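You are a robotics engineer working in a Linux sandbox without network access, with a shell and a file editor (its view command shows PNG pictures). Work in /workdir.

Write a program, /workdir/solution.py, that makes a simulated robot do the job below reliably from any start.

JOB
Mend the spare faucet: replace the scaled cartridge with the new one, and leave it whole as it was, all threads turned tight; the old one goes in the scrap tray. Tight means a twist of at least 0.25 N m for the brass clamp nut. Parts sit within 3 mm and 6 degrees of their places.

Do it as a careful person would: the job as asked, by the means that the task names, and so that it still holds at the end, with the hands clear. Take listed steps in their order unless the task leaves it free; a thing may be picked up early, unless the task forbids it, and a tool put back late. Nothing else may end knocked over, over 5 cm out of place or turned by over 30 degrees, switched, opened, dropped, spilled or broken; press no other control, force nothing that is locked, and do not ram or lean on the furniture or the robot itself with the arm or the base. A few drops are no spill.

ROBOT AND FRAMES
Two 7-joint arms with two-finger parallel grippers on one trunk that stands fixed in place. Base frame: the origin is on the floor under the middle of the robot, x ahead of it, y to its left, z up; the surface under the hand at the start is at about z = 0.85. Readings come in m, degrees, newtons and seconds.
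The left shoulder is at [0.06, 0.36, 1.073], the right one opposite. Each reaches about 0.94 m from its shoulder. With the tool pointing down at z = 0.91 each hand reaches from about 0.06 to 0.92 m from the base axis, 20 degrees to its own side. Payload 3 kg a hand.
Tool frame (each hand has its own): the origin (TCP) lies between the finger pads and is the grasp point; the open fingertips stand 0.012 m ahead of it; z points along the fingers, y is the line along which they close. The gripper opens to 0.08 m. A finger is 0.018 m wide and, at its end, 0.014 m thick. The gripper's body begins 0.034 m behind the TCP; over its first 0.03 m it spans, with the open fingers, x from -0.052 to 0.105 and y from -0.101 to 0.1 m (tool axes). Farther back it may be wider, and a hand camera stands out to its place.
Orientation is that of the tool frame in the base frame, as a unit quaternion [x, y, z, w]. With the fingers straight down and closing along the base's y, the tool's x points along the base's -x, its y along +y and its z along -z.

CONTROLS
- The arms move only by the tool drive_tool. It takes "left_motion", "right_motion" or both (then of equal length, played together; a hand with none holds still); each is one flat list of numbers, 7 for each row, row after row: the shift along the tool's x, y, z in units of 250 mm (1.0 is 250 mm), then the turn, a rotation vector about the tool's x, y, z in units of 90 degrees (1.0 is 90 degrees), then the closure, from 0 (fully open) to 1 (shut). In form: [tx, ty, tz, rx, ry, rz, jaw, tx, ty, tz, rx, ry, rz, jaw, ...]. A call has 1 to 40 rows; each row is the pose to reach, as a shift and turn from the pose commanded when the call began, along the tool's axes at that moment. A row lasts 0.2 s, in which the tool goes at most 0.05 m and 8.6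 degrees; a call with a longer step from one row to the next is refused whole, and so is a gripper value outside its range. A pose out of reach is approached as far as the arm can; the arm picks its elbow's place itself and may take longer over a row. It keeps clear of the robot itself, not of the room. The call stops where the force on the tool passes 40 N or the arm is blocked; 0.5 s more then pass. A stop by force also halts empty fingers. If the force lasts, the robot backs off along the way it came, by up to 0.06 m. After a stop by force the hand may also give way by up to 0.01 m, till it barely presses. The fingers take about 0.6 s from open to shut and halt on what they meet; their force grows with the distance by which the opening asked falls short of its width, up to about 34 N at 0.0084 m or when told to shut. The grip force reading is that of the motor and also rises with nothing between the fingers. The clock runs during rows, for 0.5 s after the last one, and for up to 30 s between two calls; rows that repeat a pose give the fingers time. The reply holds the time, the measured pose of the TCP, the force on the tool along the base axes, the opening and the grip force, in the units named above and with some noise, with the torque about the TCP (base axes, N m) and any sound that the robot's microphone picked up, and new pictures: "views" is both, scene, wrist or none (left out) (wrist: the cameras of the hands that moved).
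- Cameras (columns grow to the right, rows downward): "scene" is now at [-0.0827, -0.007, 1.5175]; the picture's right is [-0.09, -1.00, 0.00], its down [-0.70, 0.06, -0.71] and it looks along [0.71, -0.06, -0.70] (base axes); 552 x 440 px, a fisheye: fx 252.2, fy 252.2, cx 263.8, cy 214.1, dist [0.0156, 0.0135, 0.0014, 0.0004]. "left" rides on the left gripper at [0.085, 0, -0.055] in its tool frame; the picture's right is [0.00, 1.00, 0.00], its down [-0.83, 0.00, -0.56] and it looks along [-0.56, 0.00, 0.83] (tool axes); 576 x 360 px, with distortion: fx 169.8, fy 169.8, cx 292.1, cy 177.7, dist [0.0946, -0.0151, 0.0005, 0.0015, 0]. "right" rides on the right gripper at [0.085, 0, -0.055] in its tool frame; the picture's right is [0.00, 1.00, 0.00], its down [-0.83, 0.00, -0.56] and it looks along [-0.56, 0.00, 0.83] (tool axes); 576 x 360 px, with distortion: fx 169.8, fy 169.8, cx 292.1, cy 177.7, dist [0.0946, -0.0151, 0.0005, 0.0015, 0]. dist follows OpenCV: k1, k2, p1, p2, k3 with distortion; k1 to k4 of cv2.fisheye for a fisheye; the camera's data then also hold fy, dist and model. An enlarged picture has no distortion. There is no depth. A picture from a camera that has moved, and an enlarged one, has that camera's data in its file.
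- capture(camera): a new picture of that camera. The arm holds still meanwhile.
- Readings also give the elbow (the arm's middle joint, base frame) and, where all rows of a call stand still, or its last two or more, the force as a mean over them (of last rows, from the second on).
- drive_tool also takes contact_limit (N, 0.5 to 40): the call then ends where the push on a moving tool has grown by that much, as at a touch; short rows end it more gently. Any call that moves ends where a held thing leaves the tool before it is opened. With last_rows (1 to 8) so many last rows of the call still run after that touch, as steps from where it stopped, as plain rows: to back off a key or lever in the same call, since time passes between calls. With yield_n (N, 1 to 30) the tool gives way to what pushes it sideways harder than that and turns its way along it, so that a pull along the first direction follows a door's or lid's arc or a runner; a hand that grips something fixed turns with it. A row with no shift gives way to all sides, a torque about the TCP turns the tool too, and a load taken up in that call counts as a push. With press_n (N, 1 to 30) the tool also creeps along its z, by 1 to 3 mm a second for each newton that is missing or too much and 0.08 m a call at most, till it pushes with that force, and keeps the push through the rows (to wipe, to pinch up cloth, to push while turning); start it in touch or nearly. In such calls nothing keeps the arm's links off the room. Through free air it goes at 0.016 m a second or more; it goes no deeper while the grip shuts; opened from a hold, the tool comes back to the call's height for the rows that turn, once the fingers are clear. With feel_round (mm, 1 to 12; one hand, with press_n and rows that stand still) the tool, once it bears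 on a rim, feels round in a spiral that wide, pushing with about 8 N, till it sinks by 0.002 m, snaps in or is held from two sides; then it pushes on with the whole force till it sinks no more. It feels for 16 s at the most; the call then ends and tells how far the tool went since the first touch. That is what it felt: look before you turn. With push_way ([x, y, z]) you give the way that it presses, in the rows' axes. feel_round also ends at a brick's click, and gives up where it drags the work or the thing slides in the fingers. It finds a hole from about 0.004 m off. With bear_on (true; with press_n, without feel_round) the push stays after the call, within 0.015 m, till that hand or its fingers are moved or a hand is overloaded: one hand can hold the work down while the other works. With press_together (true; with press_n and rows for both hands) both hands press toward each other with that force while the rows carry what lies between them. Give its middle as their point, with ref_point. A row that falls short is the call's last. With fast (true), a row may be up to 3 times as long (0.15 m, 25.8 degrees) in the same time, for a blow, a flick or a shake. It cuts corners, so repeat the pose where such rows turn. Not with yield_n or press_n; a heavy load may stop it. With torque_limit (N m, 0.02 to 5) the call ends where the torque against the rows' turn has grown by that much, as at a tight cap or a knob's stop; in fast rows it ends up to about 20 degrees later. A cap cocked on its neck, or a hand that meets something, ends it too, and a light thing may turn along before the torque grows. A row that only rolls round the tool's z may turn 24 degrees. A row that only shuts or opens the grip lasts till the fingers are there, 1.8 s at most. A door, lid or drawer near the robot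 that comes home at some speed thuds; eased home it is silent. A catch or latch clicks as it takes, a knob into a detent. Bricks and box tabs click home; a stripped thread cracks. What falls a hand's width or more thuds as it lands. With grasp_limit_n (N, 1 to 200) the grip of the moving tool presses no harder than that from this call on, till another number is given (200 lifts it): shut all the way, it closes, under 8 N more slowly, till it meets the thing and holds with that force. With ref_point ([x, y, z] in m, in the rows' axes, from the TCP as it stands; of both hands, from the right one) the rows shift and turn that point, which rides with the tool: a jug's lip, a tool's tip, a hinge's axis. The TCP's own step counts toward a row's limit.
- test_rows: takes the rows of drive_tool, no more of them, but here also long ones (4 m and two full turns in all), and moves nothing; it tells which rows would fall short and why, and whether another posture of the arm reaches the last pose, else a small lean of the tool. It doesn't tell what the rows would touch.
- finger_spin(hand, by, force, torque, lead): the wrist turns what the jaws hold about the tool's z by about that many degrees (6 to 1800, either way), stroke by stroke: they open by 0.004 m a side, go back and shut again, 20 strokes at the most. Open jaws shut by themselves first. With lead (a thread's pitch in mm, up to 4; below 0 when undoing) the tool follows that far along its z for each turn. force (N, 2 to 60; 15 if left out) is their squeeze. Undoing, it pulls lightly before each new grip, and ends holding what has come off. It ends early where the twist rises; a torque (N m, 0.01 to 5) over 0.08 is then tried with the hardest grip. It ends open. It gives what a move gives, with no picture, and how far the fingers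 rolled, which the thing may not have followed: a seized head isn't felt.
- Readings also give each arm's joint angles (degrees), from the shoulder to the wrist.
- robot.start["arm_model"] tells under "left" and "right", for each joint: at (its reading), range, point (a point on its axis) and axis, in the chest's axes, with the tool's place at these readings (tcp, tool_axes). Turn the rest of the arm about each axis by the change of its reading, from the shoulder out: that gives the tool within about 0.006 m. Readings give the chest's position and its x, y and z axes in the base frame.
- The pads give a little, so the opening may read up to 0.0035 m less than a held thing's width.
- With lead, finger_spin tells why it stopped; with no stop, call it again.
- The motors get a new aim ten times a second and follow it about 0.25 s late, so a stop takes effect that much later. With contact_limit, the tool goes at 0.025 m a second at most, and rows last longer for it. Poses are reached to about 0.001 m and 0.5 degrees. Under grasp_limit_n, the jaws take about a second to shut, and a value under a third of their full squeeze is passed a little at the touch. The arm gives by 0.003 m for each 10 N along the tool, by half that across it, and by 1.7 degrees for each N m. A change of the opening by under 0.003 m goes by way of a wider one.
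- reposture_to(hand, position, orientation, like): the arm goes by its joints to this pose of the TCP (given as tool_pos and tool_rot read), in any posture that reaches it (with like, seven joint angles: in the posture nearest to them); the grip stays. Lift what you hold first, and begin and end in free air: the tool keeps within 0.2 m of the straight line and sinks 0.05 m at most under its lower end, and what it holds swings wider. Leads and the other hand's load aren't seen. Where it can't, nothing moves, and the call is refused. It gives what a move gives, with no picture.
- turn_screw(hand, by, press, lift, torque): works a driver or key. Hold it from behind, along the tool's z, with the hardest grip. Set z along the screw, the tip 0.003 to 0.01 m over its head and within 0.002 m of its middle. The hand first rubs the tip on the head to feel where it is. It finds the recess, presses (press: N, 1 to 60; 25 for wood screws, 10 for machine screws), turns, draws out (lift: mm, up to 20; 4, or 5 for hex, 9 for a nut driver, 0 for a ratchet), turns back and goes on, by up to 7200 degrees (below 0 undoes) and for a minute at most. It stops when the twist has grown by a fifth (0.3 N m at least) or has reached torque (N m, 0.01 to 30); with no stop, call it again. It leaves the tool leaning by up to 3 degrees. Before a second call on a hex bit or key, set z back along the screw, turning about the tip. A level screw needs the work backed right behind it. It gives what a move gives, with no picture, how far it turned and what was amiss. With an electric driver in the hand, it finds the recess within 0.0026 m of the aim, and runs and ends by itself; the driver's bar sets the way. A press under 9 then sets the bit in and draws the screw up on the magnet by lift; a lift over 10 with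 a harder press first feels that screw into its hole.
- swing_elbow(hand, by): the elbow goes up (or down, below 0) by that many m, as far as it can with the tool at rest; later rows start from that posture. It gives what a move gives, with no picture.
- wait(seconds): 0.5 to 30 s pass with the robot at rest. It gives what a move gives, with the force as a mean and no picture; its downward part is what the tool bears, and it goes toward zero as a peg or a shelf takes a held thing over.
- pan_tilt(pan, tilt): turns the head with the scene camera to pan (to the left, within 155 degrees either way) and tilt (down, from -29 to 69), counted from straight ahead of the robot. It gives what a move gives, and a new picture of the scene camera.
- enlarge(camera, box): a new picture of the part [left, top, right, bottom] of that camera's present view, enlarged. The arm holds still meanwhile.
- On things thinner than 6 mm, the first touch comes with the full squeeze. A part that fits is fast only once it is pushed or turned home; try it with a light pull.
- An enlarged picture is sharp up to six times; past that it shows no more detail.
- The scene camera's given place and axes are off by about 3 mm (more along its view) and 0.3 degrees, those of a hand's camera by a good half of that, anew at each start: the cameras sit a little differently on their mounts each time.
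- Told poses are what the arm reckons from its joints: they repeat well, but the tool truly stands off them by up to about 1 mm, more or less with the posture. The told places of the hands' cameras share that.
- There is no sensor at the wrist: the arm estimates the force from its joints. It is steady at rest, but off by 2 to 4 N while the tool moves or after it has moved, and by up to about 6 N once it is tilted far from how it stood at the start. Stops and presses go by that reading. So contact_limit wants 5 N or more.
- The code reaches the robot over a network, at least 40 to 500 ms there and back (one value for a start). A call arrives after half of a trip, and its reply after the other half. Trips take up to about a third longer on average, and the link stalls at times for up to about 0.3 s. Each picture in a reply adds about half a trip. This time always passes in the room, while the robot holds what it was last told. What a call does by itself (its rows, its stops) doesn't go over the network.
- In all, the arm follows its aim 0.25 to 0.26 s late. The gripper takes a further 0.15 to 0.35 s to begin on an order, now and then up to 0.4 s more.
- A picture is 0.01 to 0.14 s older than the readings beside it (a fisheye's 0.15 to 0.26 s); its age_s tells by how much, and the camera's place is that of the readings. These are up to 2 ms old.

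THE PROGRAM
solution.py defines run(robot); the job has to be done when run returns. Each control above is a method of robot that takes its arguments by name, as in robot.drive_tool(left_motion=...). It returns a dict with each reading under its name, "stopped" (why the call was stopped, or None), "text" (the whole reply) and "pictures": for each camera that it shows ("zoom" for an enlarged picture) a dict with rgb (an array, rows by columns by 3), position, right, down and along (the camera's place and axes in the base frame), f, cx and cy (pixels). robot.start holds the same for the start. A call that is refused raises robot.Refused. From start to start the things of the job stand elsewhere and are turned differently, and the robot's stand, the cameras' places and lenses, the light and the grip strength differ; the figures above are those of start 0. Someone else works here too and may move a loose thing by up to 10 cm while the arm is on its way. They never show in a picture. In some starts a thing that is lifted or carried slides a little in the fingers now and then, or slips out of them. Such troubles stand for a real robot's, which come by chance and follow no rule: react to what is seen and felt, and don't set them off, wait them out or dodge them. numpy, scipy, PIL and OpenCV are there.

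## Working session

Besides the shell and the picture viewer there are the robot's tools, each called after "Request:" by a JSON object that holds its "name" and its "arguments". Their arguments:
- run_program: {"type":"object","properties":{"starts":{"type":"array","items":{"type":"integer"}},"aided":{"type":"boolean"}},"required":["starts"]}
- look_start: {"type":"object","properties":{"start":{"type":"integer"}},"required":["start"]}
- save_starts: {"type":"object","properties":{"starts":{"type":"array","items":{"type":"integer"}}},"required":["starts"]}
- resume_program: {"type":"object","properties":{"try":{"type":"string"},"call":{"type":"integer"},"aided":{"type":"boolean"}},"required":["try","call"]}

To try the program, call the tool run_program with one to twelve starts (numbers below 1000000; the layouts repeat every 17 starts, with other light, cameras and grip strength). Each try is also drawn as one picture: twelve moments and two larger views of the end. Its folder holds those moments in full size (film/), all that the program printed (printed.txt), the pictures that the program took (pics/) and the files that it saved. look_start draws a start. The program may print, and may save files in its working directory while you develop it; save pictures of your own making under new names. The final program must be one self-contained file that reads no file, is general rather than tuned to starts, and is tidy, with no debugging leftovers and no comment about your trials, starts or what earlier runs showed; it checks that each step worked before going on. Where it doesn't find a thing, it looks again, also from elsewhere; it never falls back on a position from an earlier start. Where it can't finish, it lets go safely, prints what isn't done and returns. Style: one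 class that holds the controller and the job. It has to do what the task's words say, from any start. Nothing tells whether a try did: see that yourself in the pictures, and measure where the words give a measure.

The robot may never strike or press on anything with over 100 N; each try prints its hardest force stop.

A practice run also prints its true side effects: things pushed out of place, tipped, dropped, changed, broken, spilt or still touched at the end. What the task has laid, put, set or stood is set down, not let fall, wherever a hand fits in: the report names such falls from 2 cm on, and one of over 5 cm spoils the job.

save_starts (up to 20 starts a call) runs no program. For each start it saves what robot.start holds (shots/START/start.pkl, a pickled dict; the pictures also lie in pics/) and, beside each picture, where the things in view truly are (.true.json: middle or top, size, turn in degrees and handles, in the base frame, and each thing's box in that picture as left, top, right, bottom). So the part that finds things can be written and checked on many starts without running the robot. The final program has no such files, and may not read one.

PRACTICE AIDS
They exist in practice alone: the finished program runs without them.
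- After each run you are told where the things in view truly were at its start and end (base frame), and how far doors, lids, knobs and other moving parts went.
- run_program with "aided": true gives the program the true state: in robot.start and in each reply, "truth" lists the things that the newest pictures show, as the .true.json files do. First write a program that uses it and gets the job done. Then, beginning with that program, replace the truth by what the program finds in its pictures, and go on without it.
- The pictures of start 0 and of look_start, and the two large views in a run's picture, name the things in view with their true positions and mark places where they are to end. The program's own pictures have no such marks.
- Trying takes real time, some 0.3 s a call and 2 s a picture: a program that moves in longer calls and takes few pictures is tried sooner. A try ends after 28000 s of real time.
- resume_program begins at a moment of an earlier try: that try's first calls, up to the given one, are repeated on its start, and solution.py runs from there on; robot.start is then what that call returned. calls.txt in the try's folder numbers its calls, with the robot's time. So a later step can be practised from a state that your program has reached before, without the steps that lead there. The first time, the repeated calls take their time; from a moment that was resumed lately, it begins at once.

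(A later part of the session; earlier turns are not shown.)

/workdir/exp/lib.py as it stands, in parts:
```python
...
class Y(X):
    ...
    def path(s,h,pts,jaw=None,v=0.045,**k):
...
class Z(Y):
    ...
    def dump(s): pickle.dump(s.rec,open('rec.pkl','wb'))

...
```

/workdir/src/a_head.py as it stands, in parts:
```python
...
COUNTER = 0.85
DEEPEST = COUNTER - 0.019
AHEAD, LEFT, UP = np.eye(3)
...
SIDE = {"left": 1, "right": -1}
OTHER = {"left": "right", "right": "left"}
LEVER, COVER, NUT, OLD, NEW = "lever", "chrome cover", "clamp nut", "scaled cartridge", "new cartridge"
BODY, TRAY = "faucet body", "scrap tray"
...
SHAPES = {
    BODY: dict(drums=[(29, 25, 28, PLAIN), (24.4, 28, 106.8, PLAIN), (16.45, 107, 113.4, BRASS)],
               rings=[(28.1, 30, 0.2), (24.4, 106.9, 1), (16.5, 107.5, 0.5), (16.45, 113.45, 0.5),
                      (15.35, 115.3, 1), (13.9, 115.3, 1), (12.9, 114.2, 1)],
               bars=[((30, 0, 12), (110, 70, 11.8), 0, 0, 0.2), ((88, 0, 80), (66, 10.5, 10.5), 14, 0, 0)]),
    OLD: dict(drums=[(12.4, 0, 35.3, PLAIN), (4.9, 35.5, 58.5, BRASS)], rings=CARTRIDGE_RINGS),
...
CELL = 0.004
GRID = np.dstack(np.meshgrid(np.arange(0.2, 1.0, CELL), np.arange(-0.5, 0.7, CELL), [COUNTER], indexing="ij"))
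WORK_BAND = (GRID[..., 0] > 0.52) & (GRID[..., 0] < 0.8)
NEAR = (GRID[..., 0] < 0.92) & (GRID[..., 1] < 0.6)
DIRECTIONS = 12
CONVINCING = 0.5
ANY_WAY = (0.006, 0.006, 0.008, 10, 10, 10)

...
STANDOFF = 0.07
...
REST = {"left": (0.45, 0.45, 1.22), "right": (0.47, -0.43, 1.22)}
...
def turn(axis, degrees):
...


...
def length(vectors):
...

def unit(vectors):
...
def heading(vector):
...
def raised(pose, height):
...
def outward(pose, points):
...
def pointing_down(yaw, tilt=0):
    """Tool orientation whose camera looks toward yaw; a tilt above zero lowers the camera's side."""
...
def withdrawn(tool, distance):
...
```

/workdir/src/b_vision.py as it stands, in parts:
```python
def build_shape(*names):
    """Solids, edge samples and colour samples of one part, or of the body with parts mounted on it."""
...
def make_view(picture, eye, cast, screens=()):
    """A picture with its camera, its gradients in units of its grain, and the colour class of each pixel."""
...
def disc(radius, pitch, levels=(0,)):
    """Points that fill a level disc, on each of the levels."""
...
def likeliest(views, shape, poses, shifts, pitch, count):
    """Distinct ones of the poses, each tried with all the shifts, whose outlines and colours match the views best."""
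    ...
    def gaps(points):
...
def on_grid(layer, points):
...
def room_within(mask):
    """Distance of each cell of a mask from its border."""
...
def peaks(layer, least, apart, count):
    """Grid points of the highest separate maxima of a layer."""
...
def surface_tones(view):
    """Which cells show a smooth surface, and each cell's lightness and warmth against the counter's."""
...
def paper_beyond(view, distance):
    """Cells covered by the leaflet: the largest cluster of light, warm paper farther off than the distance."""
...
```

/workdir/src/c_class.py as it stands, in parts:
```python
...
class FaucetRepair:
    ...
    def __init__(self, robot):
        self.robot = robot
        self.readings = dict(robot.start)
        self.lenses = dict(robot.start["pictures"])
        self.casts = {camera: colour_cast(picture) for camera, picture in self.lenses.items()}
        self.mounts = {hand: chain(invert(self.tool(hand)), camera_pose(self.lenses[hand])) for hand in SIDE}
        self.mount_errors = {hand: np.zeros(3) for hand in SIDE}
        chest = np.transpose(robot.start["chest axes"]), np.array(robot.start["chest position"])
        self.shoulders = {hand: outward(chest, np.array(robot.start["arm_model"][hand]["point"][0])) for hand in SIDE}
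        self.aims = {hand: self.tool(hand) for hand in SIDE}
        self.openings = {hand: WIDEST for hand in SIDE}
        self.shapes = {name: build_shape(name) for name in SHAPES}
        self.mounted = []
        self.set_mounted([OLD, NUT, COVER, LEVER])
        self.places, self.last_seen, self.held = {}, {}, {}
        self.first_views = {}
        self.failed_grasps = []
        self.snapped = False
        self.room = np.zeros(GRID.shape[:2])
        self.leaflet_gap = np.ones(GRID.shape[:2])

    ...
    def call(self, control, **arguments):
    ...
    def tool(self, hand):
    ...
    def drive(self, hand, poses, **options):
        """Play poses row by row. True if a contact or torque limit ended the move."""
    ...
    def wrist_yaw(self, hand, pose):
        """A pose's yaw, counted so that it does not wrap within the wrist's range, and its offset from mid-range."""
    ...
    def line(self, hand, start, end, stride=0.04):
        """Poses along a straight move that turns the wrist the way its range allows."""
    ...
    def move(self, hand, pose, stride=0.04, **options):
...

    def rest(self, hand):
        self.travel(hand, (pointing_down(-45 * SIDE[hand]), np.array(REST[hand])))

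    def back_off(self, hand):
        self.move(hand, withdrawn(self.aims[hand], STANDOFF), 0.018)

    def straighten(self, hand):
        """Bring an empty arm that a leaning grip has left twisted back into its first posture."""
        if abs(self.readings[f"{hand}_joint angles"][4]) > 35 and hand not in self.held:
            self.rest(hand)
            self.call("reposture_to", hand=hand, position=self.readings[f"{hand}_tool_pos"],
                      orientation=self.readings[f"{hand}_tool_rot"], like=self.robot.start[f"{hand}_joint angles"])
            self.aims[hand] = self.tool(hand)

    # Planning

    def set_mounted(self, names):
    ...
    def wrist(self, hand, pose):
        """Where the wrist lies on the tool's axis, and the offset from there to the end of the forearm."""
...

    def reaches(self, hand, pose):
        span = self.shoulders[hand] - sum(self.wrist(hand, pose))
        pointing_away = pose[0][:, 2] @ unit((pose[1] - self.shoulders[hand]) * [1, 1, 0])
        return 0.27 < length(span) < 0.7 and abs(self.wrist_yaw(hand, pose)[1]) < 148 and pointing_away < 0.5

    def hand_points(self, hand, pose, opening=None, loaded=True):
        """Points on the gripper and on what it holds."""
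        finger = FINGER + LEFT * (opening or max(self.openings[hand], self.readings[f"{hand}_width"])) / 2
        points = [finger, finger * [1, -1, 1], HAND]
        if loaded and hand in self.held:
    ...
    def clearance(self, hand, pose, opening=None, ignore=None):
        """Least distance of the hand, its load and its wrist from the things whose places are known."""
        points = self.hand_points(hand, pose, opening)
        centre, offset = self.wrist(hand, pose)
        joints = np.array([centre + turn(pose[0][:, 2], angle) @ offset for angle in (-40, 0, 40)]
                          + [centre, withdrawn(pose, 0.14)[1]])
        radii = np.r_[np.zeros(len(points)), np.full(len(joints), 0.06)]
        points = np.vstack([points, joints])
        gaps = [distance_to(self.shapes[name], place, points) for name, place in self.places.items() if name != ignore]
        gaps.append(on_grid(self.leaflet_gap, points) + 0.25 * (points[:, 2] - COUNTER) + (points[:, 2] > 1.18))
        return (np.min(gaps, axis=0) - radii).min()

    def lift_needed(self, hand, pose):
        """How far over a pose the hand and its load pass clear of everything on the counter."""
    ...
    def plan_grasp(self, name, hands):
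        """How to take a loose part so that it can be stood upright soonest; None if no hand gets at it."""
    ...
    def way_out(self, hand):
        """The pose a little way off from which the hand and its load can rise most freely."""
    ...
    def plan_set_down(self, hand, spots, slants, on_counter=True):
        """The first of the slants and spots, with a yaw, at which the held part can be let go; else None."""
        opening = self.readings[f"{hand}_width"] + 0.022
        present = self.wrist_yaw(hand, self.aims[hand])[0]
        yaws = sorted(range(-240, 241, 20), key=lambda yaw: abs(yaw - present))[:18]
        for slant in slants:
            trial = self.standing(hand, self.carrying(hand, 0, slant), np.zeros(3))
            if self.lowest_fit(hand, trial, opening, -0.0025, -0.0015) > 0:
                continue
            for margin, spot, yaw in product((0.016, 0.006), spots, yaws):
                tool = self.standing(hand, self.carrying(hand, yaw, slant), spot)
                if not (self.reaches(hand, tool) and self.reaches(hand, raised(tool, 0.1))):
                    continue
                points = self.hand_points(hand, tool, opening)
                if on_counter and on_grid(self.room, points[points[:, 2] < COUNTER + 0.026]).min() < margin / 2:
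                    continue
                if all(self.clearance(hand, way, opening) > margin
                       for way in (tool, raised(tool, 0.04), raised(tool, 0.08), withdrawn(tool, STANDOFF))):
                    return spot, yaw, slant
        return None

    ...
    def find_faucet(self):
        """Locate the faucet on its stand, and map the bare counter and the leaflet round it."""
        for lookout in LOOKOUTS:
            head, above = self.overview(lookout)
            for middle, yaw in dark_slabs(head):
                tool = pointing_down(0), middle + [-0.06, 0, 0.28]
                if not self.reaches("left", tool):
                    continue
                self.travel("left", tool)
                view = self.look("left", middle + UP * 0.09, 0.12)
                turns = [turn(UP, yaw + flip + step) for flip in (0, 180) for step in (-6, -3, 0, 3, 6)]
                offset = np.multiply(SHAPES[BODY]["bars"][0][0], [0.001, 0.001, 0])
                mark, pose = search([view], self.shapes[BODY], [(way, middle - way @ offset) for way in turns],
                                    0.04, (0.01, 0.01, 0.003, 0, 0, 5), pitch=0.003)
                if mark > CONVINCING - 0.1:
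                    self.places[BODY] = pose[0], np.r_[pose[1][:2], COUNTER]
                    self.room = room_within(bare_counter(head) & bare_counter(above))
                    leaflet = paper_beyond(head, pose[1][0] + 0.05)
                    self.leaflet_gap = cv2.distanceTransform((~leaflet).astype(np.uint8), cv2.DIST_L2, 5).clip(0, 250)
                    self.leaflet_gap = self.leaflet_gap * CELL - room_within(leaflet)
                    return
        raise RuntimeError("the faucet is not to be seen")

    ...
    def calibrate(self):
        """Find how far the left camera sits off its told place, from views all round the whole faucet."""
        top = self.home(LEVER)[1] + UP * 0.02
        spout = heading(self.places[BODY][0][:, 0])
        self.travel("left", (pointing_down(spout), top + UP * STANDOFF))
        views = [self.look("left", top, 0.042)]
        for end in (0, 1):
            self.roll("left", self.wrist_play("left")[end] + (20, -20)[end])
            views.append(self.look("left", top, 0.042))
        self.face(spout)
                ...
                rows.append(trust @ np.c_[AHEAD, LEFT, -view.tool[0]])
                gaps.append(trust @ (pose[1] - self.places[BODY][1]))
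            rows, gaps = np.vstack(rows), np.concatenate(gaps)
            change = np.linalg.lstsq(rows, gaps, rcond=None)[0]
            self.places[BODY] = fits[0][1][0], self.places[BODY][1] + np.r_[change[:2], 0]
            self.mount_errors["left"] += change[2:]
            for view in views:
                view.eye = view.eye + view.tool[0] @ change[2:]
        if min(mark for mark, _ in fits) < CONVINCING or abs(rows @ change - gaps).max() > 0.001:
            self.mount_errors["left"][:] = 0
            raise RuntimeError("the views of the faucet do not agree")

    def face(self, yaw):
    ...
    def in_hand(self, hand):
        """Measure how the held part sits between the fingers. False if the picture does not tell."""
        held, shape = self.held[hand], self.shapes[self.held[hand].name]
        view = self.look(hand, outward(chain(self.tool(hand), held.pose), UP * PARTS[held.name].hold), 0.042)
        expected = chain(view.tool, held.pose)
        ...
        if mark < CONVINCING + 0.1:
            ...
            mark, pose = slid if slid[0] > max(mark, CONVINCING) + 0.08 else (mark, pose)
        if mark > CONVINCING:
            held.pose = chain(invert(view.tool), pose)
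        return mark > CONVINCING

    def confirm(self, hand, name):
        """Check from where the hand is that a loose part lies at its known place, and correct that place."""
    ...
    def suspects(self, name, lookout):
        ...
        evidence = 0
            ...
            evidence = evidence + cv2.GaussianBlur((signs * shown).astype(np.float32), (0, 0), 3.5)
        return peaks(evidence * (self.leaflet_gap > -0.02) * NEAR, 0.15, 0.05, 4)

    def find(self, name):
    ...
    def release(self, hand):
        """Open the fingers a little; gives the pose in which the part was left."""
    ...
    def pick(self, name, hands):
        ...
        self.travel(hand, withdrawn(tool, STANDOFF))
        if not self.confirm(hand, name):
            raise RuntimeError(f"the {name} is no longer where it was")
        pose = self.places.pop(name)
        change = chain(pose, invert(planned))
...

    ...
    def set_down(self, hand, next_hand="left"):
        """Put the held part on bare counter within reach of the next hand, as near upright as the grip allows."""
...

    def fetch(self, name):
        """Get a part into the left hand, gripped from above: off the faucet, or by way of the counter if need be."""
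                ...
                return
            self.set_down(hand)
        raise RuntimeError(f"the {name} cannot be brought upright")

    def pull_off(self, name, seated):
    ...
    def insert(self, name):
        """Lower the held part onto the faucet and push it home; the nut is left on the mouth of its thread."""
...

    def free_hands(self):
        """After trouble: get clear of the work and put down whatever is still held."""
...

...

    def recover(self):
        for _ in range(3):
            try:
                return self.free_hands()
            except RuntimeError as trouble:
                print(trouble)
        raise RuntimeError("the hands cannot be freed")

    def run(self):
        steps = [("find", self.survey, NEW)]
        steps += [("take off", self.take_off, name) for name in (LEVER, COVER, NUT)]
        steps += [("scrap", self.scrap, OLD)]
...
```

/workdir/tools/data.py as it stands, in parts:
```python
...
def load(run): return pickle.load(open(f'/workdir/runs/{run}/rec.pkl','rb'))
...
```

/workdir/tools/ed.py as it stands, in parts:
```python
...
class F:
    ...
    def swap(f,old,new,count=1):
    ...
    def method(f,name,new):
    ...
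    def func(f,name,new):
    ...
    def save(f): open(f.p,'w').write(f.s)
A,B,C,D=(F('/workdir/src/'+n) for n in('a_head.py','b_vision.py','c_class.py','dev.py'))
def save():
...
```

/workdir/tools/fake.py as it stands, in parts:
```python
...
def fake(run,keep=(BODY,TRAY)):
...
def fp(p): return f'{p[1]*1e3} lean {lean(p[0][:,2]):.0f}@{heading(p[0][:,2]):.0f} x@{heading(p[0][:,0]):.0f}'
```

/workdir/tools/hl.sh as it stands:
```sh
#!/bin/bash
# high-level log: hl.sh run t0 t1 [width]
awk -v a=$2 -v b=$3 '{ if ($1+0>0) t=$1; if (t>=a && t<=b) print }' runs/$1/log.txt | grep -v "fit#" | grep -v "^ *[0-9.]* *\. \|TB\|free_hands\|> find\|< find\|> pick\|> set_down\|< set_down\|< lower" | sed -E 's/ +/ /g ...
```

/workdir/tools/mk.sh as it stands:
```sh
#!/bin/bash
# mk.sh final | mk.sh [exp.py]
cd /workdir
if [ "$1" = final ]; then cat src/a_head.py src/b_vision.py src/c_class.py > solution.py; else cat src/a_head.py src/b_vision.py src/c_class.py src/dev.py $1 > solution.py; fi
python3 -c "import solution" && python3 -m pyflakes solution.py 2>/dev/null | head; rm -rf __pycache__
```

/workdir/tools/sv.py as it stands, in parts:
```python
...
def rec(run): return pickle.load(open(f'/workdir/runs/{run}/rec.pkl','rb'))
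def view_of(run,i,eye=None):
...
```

```bash
cd /workdir; python3 - <<'E'
import sys; sys.path.insert(0,'tools')
from ed import *
A.swap("NEAR = (GRID[..., 0] < 0.92) & (GRID[..., 1] < 0.6)\n","")
A.swap("CONVINCING = 0.5\n","PASSABLE = 0.38\n")
C.swap("if mark > CONVINCING - 0.1:","if mark > PASSABLE:")
C.swap("""        if min(mark for mark, _ in fits) < CONVINCING or abs(rows @ change - gaps).max() > 0.001:
            self.mount_errors["left"][:] = 0
            raise RuntimeError("the views of the faucet do not agree")
""","""        marks = [mark for mark, _ in fits]
        if min(marks) < PASSABLE or abs(rows @ change - gaps).max() > 0.001:
            self.mount_errors["left"][:] = 0
            raise RuntimeError("the views of the faucet do not agree")
        self.convincing = np.clip(0.66 * np.median(marks), PASSABLE, 0.5)
""")
C.swap('''"""Find how far the left camera sits off its told place, from views all round the whole faucet."""''',
       '''"""Find how far the left camera sits off its told place, and how well it sees, from all round the faucet."""''')
C.swap("""        if mark > CONVINCING:
            self.places[name] = pose
        return mark > CONVINCING
""","""        if mark > self.convincing - 0.1:
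            self.places[name] = pose
        return name in self.places
""")
C.s=C.s.replace("CONVINCING","self.convincing")
C.swap("        self.snapped = False\n        self.room","        self.snapped = False\n        self.convincing = PASSABLE\n        self.room")
C.method('travel','''
    def pass_over(self, hand, pose):
        """Go to a pose, as low as is safe over whatever stands in between."""
        steps = [self.aims[hand]] + self.line(hand, self.aims[hand], pose, 0.03)
        lifts = np.pad([self.lift_needed(hand, step) for step in steps], 1)
        route = steps[:1] + [raised(step, lifts[i:i + 3].max()) for i, step in enumerate(steps)] + [pose]
        self.drive(hand, [row for start, end in zip(route, route[1:]) for row in self.line(hand, start, end)])
''')
C.method('rest','''
    def rest(self, hand):
        if length(self.aims[hand][1] - REST[hand]) > 0.02:
            self.pass_over(hand, (pointing_down(-45 * SIDE[hand]), np.array(REST[hand])))

    def travel(self, hand, pose):
        """Go to a pose with the other arm out of the way; an empty arm that has got twisted is straightened first."""
        self.rest(OTHER[hand])
        if hand not in self.held and np.abs(self.readings[f"{hand}_joint angles"])[[2, 4]].max() > 55:
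            self.rest(hand)
            self.call("reposture_to", hand=hand, position=self.readings[f"{hand}_tool_pos"],
                      orientation=self.readings[f"{hand}_tool_rot"], like=self.robot.start[f"{hand}_joint angles"])
            self.aims[hand] = self.tool(hand)
        self.pass_over(hand, pose)
''')
C.method('straighten','')
C.swap("        self.confirm(hand, name)\n        self.straighten(hand)\n","        self.confirm(hand, name)\n")
C.swap("                self.set_down(hand)\n            self.straighten(hand)\n","                self.set_down(hand)\n")
C.method('reaches','''
    def reaches(self, hand, pose):
        """Whether an arm gets to a pose without flipping its wrist or coming near the other arm."""
        centre, offset = self.wrist(hand, pose)
        pointing_away = pose[0][:, 2] @ unit((pose[1] - self.shoulders[hand]) * [1, 1, 0])
        return (0.27 < length(centre + offset - self.shoulders[hand]) < 0.7 and pointing_away < 0.5
                and SIDE[hand] * centre[1] > -0.28 and length((centre - self.shoulders[OTHER[hand]])[:2]) > 0.36
                and abs(self.wrist_yaw(hand, pose)[1]) < 148)
''')
C.swap("""                if not (self.reaches(hand, tool) and self.reaches(hand, raised(tool, 0.1))):
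""","""                if not all(self.reaches(hand, way) for way in (tool, raised(tool, 0.1), withdrawn(tool, STANDOFF))):
""")
C.swap("""        return peaks(evidence * (self.leaflet_gap > -0.02) * NEAR, 0.15, 0.05, 4)
""","""        behind, beside, _ = np.moveaxis(GRID - self.places[BODY][1], -1, 0)
        workplace = (behind > -0.38) & (behind < 0.15) & (beside > -0.55) & (beside < 0.3 - 0.6 * behind)
        return peaks(evidence * workplace * (self.leaflet_gap > -0.02), 0.15, 0.05, 4)
""")
save()
E
grep -h "fit#" runs/01[6789]_*/log.txt | grep "fit#[012] " | awk '{print $2,$3,$4}' | grep "fit#0" | awk '{print $3}' | sort -n | tr '\n' ' '; tools/hl.sh 019_start1 588 700 150 | grep -v "> exam\|> put\|> insp" | head -14
```

```text
0.64 0.65 0.65 0.68 0.68 0.69 0.69 0.70 0.70 0.71 0.71 0.72 0.72 0.74 0.74 0.75 0.76 0.76 0.76 0.76 0.76 0.77 0.77 0.78 0.78 0.78 0.78 0.78 0.78 0.78 0.79 0.79 0.79 0.79 0.80 0.80 0.80 0.80 0.80 0.81  588.7 INJECT cartridge
the slipped out of the fingers; taking the step up again
 593.5 > scrap cartridge
 600.8 < inspect TRUE [818. 147. 875.] tilt 59 yaw -85.0
 608.1 < suspects ([916. 68. 850.], [892. 112. 850.], [704. 596. 850.]) TRUE [818. 147. 875.] tilt 59 yaw -85.0
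 616.8 < examine (0.4356, [943.7 18.4 929.5] lean 145.7@160 x@116.3) TRUE [818. 147. 875.] tilt 59 yaw -85.0
 624.9 < examine (0.3209, [887.5 57.6 922.9] lean 125.8@23 x@-122.0) TRUE [818. 147. 875.] tilt 59 yaw -85.0
 635.8 < examine (0.2815, [684.7 545.7 913.9] lean 112.8@74 x@-18.9) TRUE [818. 147. 875.] tilt 59 yaw -85.0
 635.8 < examine (0, None) TRUE [818. 147. 875.] tilt 59 yaw -85.0
 643.6 < suspects ([200. 444. 850.], [200. 392. 850.], [520. -56. 850.], [232. 484. 850.]) TRUE [818. 147. 875.] tilt 59 yaw -85.0
 653.6 < examine (0.2943, [228. 450. 912.9] lean 116.9@-87 x@2.4) TRUE [818. 147. 875.] tilt 59 yaw -85.0
the right hand fell short of its aim; taking the step up again
 667.3 > scrap cartridge
 683.4 < inspect TRUE [818. 147. 875.] tilt 59 yaw -85.0
```

```bash
cd /workdir; grep -c "pass_over" src/c_class.py; cat tools/fake.py; tools/hl.sh 019_start3 756 800 150 | grep -v "> put\|> insp" | head -9; awk '$1>770 && $1<790' runs/019_start3/log.txt | grep -m1 "fit#"
```

```text
3
import sys,time; sys.path.insert(0,'/workdir/tools')
from sv import *
exec(open('/workdir/src/c_class.py').read())
def fake(run,keep=(BODY,TRAY)):
    n=int(run.split('start')[1])
    x=FaucetRepair(Record(start=pickle.load(open(f'/workdir/shots/{n if n<22 else n%17}/start.pkl','rb'))))
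    r=rec(run); x.room=r['room']; x.leaflet_gap=r['leaflet']; x.places={k:v for k,v in r['places'].items() if k in keep}
    rec.cache_clear()
    return x
def fp(p): return f'{p[1]*1e3} lean {lean(p[0][:,2]):.0f}@{heading(p[0][:,2]):.0f} x@{heading(p[0][:,0]):.0f}'
 756.5 INJECT nut
the nut slipped out of the fingers; taking the step up again
 769.3 > take_off nut
 778.2 < inspect nut TRUE [739. 139. 875.] tilt 120 yaw -89.0
 786.0 < suspects nut ([756. 144. 850.], [712. 120. 850.], [752. 596. 850.], [740. 192. 850.]) TRUE [739. 139. 875.] tilt 120 yaw -89.0
 786.0 > examine nut [756. 144. 850.]
 793.8 < examine nut (0.5849, [751.2 139.7 882.3] lean 118.3@173 x@-179.3) TRUE [739. 139. 875.] tilt 120 yaw -89.0
 793.8 < plan_grasp nut TRUE [739. 139. 875.] tilt 120 yaw -89.0
no hand can get at the nut; taking the step up again
 778.2    fit#1317 v[105, 106] 0.67 [657.1 212.4 850. ] lean 0.0@0 x@-95.8
```

```bash
cd /workdir; python3 tools/sv.py v/a.png 2 1.2 019s3:v107 019s3:v108 019s3:v109 019s3:v110
```

```text
(no output)
```

View /workdir/v/a.png

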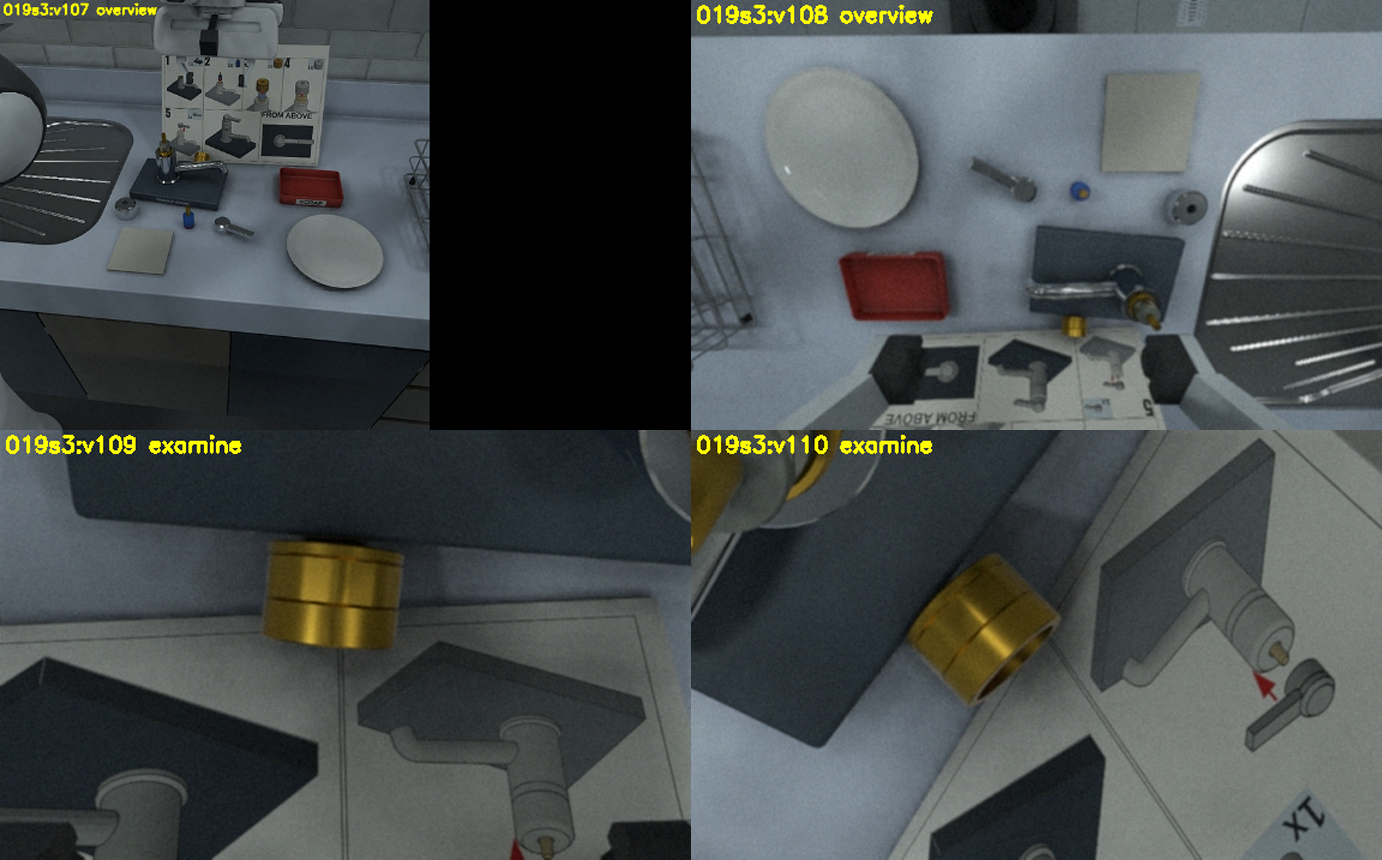

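```bash
cd /workdir/tools; python3 - <<'E'
from fake import *
r=rec('019_start3'); v=view_of(r['views'][107]) if True else None
H,W=v.colours.shape; print(H,W)
k=430/W
def ray(px): 
    d=np.r_[(np.array(px)/k-v.centre)/v.focal,1]@v.axes; return d
P={}
for n,px in dict(bl=(164,159),br=(319,165)).items():
    d=ray(px); P[n]=v.eye+d*(COUNTER-v.eye[2])/d[2]
u=unit(P['br']-P['bl'])
for n,b,px in (('tl','bl',(161,47)),('tr','br',(327,45))):
    d=ray(px); P[n]=v.eye+d*((P[b]-v.eye)@u)/(d@u)
print({n:(p*1e3).round() for n,p in P.items()})
print([ (t['centre'],t['size'],t['yaw']) for n,t in r['views'][107]['truth'].items() if 'leaflet' in n])
x=fake('019_start3')
print([round(float(on_grid(x.leaflet_gap,np.array([a,0.139,0])))*1e3) for a in np.arange(.70,.95,.02)])
E
```

```text
Traceback (most recent call last):
  File "<stdin>", line 2, in <module>
TypeError: view_of() missing 1 required positional argument: 'i'
```

```bash
cd /workdir/tools; grep -n "def view_of" -A3 sv.py | cut -c1-200; python3 - <<'E'
from fake import *
r=rec('019_start3'); v=view_of(r,107)
H,W=v.colours.shape; print(H,W)
k=430/W
def ray(px): 
    d=np.r_[(np.array(px)/k-v.centre)/v.focal,1]@v.axes; return d
P={}
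for n,px in dict(bl=(164,159),br=(319,165)).items():
    d=ray(px); P[n]=v.eye+d*(COUNTER-v.eye[2])/d[2]
u=unit(P['br']-P['bl'])
for n,b,px in (('tl','bl',(161,47)),('tr','br',(327,45))):
    d=ray(px); P[n]=v.eye+d*((P[b]-v.eye)@u)/(d@u)
print({n:(p*1e3).round() for n,p in P.items()})
print([ (t['centre'],t.get('size'),t['yaw']) for n,t in r['views'][107]['truth'].items() if 'leaflet' in n])
x=fake('019_start3')
print([round(float(on_grid(x.leaflet_gap,np.array([a,0.139,0])))*1e3) for a in np.arange(.70,.95,.02)])
E
```

```text
7:def view_of(run,i,eye=None):
8-    e=rec(run)['views'][i]; v=make_view(e['pic'],e['eye'] if eye is None else eye,e['cast'],e['screens']); v.tool=e['tool']; v.pic=e['pic']; v.e=e; return v
9-def show(spec):
10-    run,k=spec.split(':'); run=run.replace('s','_start'); n=int(k[1:])Traceback (most recent call last):
  File "<stdin>", line 2, in <module>
  File "/workdir/tools/sv.py", line 8, in view_of
    e=rec(run)['views'][i]; v=make_view(e['pic'],e['eye'] if eye is None else eye,e['cast'],e['screens']); v.tool=e['tool']; v.pic=e['pic']; v.e=e; return v
      ~~~^^^^^
TypeError: unhashable type: 'dict'
```

```bash
cd /workdir/tools; python3 - <<'E'
from fake import *
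r=rec('019_start3'); v=view_of('019_start3',107)
H,W=v.colours.shape; print(H,W)
k=430/W
def ray(px): 
    d=np.r_[(np.array(px)/k-v.centre)/v.focal,1]@v.axes; return d
P={}
for n,px in dict(bl=(164,159),br=(319,165)).items():
    d=ray(px); P[n]=v.eye+d*(COUNTER-v.eye[2])/d[2]
u=unit(P['br']-P['bl'])
for n,b,px in (('tl','bl',(161,47)),('tr','br',(327,45))):
    d=ray(px); P[n]=v.eye+d*((P[b]-v.eye)@u)/(d@u)
print({n:(p*1e3).round() for n,p in P.items()})
print([ (t['centre'],t.get('size'),t['yaw']) for n,t in r['views'][107]['truth'].items() if 'leaflet' in n])
x=fake('019_start3')
print([round(float(on_grid(x.leaflet_gap,np.array([a,0.139,0])))*1e3) for a in np.arange(.70,.95,.02)])
E
```

```text
552 552
{'bl': array([771., 249., 850.]), 'br': array([ 789., -177.,  850.]), 'tl': array([ 884.,  254., 1114.]), 'tr': array([ 987., -168., 1095.])}
[([0.857, 0.044, 0.983], [0.42, 0.193, 0.265], -88.0)]
[64, 44, 24, 4, -20, -40, -60, -80, -100, -114, -100, -80, -60]
```

```bash
cd /workdir/tools; cat > t_leaf.py <<'E'
from fake import *
import glob
seen=set()
for f in sorted(glob.glob('../runs/01[6789]_*/rec.pkl'),key=lambda f:f[8:11]):
    run=f.split('/')[2]; n=int(run.split('start')[1])
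    if n in seen and run[:3]!='017': continue
    seen.add(n)
    r=rec(run); v=view_of(run,0); T=[t for e in r['views'][:6] for k,t in e['truth'].items() if 'leaflet' in k]
    pickle.dump(dict(e=r['views'][0],t=T[0],body=r['places'][BODY]),open(f'/tmp/leaf_{run}.pkl','wb')); rec.cache_clear()
E
python3 t_leaf.py; cat > t_leaf2.py <<'E'
from fake import *
import glob
for f in sorted(glob.glob('/tmp/leaf_*.pkl')):
    d=pickle.load(open(f,'rb')); e=d['e']; v=make_view(e['pic'],e['eye'],e['cast']); t=d['t']
    m=paper_beyond(v,d['body'][1][0]+.05); P=GRID[m]
    front=P[P[:,0]<P[:,0].min()+.06]
    print(f[10:-4],t['yaw'],t['size'],'front',round((P[:,0].min()-(t['centre'][0]-.0965))*1e3),'y',((np.array([front[:,1].min(),front[:,1].max()])-t['centre'][1])*1e3).round(),'rel',((np.array(t['centre'])-d['body'][1])[:2]*1e3).round())
E
python3 t_leaf2.py
```

```text
016_start0 -100.0 [0.42, 0.193, 0.265] front -7 y [-215.  129.] rel [ 286. -128.]
016_start10 -85.0 [0.42, 0.193, 0.265] front 4 y [-232.  204.] rel [ 283. -108.]
016_start13 -99.0 [0.42, 0.193, 0.265] front -26 y [-204.  188.] rel [ 228. -111.]
016_start14 -87.0 [0.42, 0.193, 0.265] front -1 y [-233.  207.] rel [ 222. -222.]
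016_start15 -80.0 [0.42, 0.193, 0.265] front -13 y [-217.  191.] rel [ 274. -124.]
016_start16 -98.0 [0.42, 0.193, 0.265] front -41 y [-214.  138.] rel [ 277. -190.]
016_start2 -85.0 [0.42, 0.193, 0.265] front 3 y [-230.  202.] rel [ 273. -200.]
016_start3 -88.0 [0.42, 0.193, 0.265] front 4 y [-224.  192.] rel [ 199. -169.]
016_start4 -90.0 [0.42, 0.193, 0.265] front -2 y [-216.  228.] rel [244. -62.]
016_start5 -90.0 [0.42, 0.193, 0.265] front 3 y [-224.  156.] rel [ 265. -168.]
016_start6 -86.0 [0.42, 0.193, 0.265] front -17 y [-214.  218.] rel [ 274. -204.]
016_start8 -88.0 [0.42, 0.193, 0.265] front 4 y [-220.  224.] rel [267. -94.]
017_start0 -100.0 [0.42, 0.193, 0.265] front -7 y [-215.  129.] rel [ 286. -127.]
017_start1 -96.0 [0.42, 0.193, 0.265] front -35 y [-209.  211.] rel [ 251. -255.]
017_start10 -85.0 [0.42, 0.193, 0.265] front 0 y [-228.  204.] rel [ 284. -109.]
017_start11 -90.0 [0.42, 0.193, 0.265] front 26 y [-203.  221.] rel [285. -82.]
017_start12 -85.0 [0.42, 0.193, 0.265] front -6 y [-224.  216.] rel [ 282. -127.]
017_start15 -80.0 [0.42, 0.193, 0.265] front -13 y [-217.  191.] rel [ 274. -123.]
017_start2 -85.0 [0.42, 0.193, 0.265] front 3 y [-230.  202.] rel [ 273. -200.]
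017_start5 -90.0 [0.42, 0.193, 0.265] front 3 y [-224.  160.] rel [ 266. -168.]
017_start6 -86.0 [0.42, 0.193, 0.265] front -13 y [-214.  218.] rel [ 276. -204.]
017_start7 -83.0 [0.42, 0.193, 0.265] front -7 y [-221.  183.] rel [ 235. -133.]
017_start8 -88.0 [0.42, 0.193, 0.265] front 4 y [-220.  224.] rel [267. -95.]
017_start9 -86.0 [0.42, 0.193, 0.265] front 3 y [-233.  179.] rel [ 225. -169.]
```

```bash
cd /workdir/tools; cat > t_leaf2.py <<'E'
from fake import *
import glob
SHAPES['L']=dict(bars=[((96,0,132),(163,210,1),54,0,1)])
sh=build_shape('L')
for f in sorted(glob.glob('/tmp/leaf_*.pkl')):
    d=pickle.load(open(f,'rb')); e=d['e']; v=make_view(e['pic'],e['eye'],e['cast']); t=d['t']
    m=paper_beyond(v,d['body'][1][0]+.05); P=GRID[m]
    foot=P[P[:,0]<P[:,0].min()+.06].mean(0)-AHEAD*.02
    t0=time.time()
    g=next(likeliest([v],sh,[(turn(UP,y),foot) for y in range(-14,15,2)],disc(.06,.006),.006,1))
    c=outward(g,np.array([.0965,0,.1325]))
    print(f[10:-4],t['yaw']+90,round(heading(g[0][:,0])),((c-t['centre'])*1e3).round()[:2],round(time.time()-t0,1),end='; ')
E
python3 t_leaf2.py
```

```text
016_start0 -10.0 -6 [   7. -106.] 0.1; 016_start10 5.0 2 [ 4. -4.] 0.1; 016_start13 -9.0 -2 [ -35. -106.] 0.1; 016_start14 3.0 0 [-10.  -7.] 0.1; 016_start15 10.0 6 [8. 1.] 0.1; 016_start16 -8.0 -6 [ -16. -106.] 0.1; 016_start2 5.0 2 [ 5. -4.] 0.1; 016_start3 2.0 2 [-5. -0.] 0.1; 016_start4 0.0 4 [1. 2.] 0.1; 016_start5 0.0 -2 [11. -1.] 0.1; 016_start6 4.0 0 [-10.   2.] 0.1; 016_start8 2.0 -2 [-10.   8.] 0.1; 017_start0 -10.0 -6 [   1. -106.] 0.1; 017_start1 -6.0 -2 [-19.  -1.] 0.1; 017_start10 5.0 0 [ 1. -4.] 0.1; 017_start11 0.0 2 [13.  6.] 0.1; 017_start12 5.0 2 [ 8. -3.] 0.1; 017_start15 10.0 6 [8. 1.] 0.1; 017_start2 5.0 8 [22. -1.] 0.1; 017_start5 0.0 -2 [5.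 1.] 0.1; 017_start6 4.0 2 [-2.  3.] 0.1; 017_start7 7.0 4 [2. 5.] 0.1; 017_start8 2.0 0 [8. 5.] 0.1; 017_start9 4.0 -2 [-16.  -3.] 0.1; 
```

```bash
cd /workdir; python3 - <<'E'
import sys; sys.path.insert(0,'tools')
from ed import *
C.swap("""        gaps.append(on_grid(self.leaflet_gap, points) + 0.25 * (points[:, 2] - COUNTER) + (points[:, 2] > 1.18))
""","""        gaps.append(0.85 * on_grid(self.leaflet_gap, points) + 0.5 * (points[:, 2] - COUNTER) + (points[:, 2] > 1.18))
""")
C.swap("""                    leaflet = paper_beyond(head, pose[1][0] + 0.05)
                    self.leaflet_gap = cv2.distanceTransform((~leaflet).astype(np.uint8), cv2.DIST_L2, 5).clip(0, 250)
                    self.leaflet_gap = self.leaflet_gap * CELL - room_within(leaflet)
""","""                    self.leaflet_gap = gap_to_leaflet(head, pose[1][0] + 0.05)
""")
B.func('paper_beyond','''
def gap_to_leaflet(view, beyond):
    """Distance of each cell from the leaflet that leans at the back of the counter; below zero behind its foot."""
    _, light, warmth = surface_tones(view)
    paper = room_within((light > -0.4) & (warmth > 0.08) & (warmth < 0.35) & (GRID[..., 0] > beyond)) > 1.5 * CELL
    _, clusters = cv2.connectedComponents(cv2.dilate(paper.astype(np.uint8), np.ones((21, 21))))
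    covered = np.zeros(paper.shape, np.uint8)
    if paper.any():
        sheet = paper & (clusters == np.bincount(clusters[paper]).argmax())
        cv2.fillConvexPoly(covered, cv2.convexHull(cv2.findNonZero(sheet.astype(np.uint8))), 1)
    covered = cv2.dilate(covered, np.ones((5, 5)))
    return (cv2.distanceTransform(1 - covered, cv2.DIST_L2, 5).clip(0, 250) - np.cumsum(covered, 0, float)) * CELL
''')
C.swap("""    def fetch(self, name):""",'''    def let_go(self, hand):
        """Lower the held part straight down until it bears on something, and leave it there."""
        name, depth = self.held[hand].name, self.hand_points(hand, self.aims[hand])[:, 2].min() - DEEPEST
        if self.move(hand, raised(self.aims[hand], -depth - 0.005), 0.002, contact_limit=6):
            self.last_seen[name] = self.release(hand)[1]
            self.back_off(hand)

    def fetch(self, name):''')
C.method('free_hands','''
    def free_hands(self, put_away):
        """After trouble: get clear of the work and put away whatever is still held."""
        for hand in SIDE:
            if self.lift_needed(hand, self.aims[hand]) > 0.02:
                clear = self.way_out(hand) if hand in self.held else withdrawn(self.aims[hand], STANDOFF)
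                if self.reaches(hand, clear):
                    self.move(hand, clear, 0.012)
            if hand in self.held:
                put_away(hand)
''')
C.method('recover','''
    def recover(self):
        for put_away in (self.set_down, self.set_down, self.set_down, self.let_go):
            try:
                self.free_hands(put_away)
            except RuntimeError as trouble:
                print(trouble)
            if not self.held:
                return
        raise RuntimeError("the hands cannot be freed")
''')
save()
E
cd tools; python3 - <<'E'
from fake import *
x=fake('019_start3'); r=rec('019_start3')
x.leaflet_gap=gap_to_leaflet(view_of('019_start3',0),x.places[BODY][1][0]+.05)
x.set_mounted([OLD])
R=turn(UP,173)@turn(LEFT,118.3)
x.places[NUT]=(R,np.array([.7512,.1397,.8823]))
t=time.time(); p=x.plan_grasp(NUT,['left','right']); print(p and (p.cost,p.hand,fp(p.tool),p.opening),time.time()-t)
E
```

```text
None 2.319135904312134
```

```bash
cd /workdir; cp -r src /tmp/src_020; tools/mk.sh final; python3 -m pyflakes solution.py 2>&1 | head; awk 'length>120' solution.py | wc -l; wc -l solution.py
```

```text
python3.13: No module named pyflakes
4
1418 solution.py
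```

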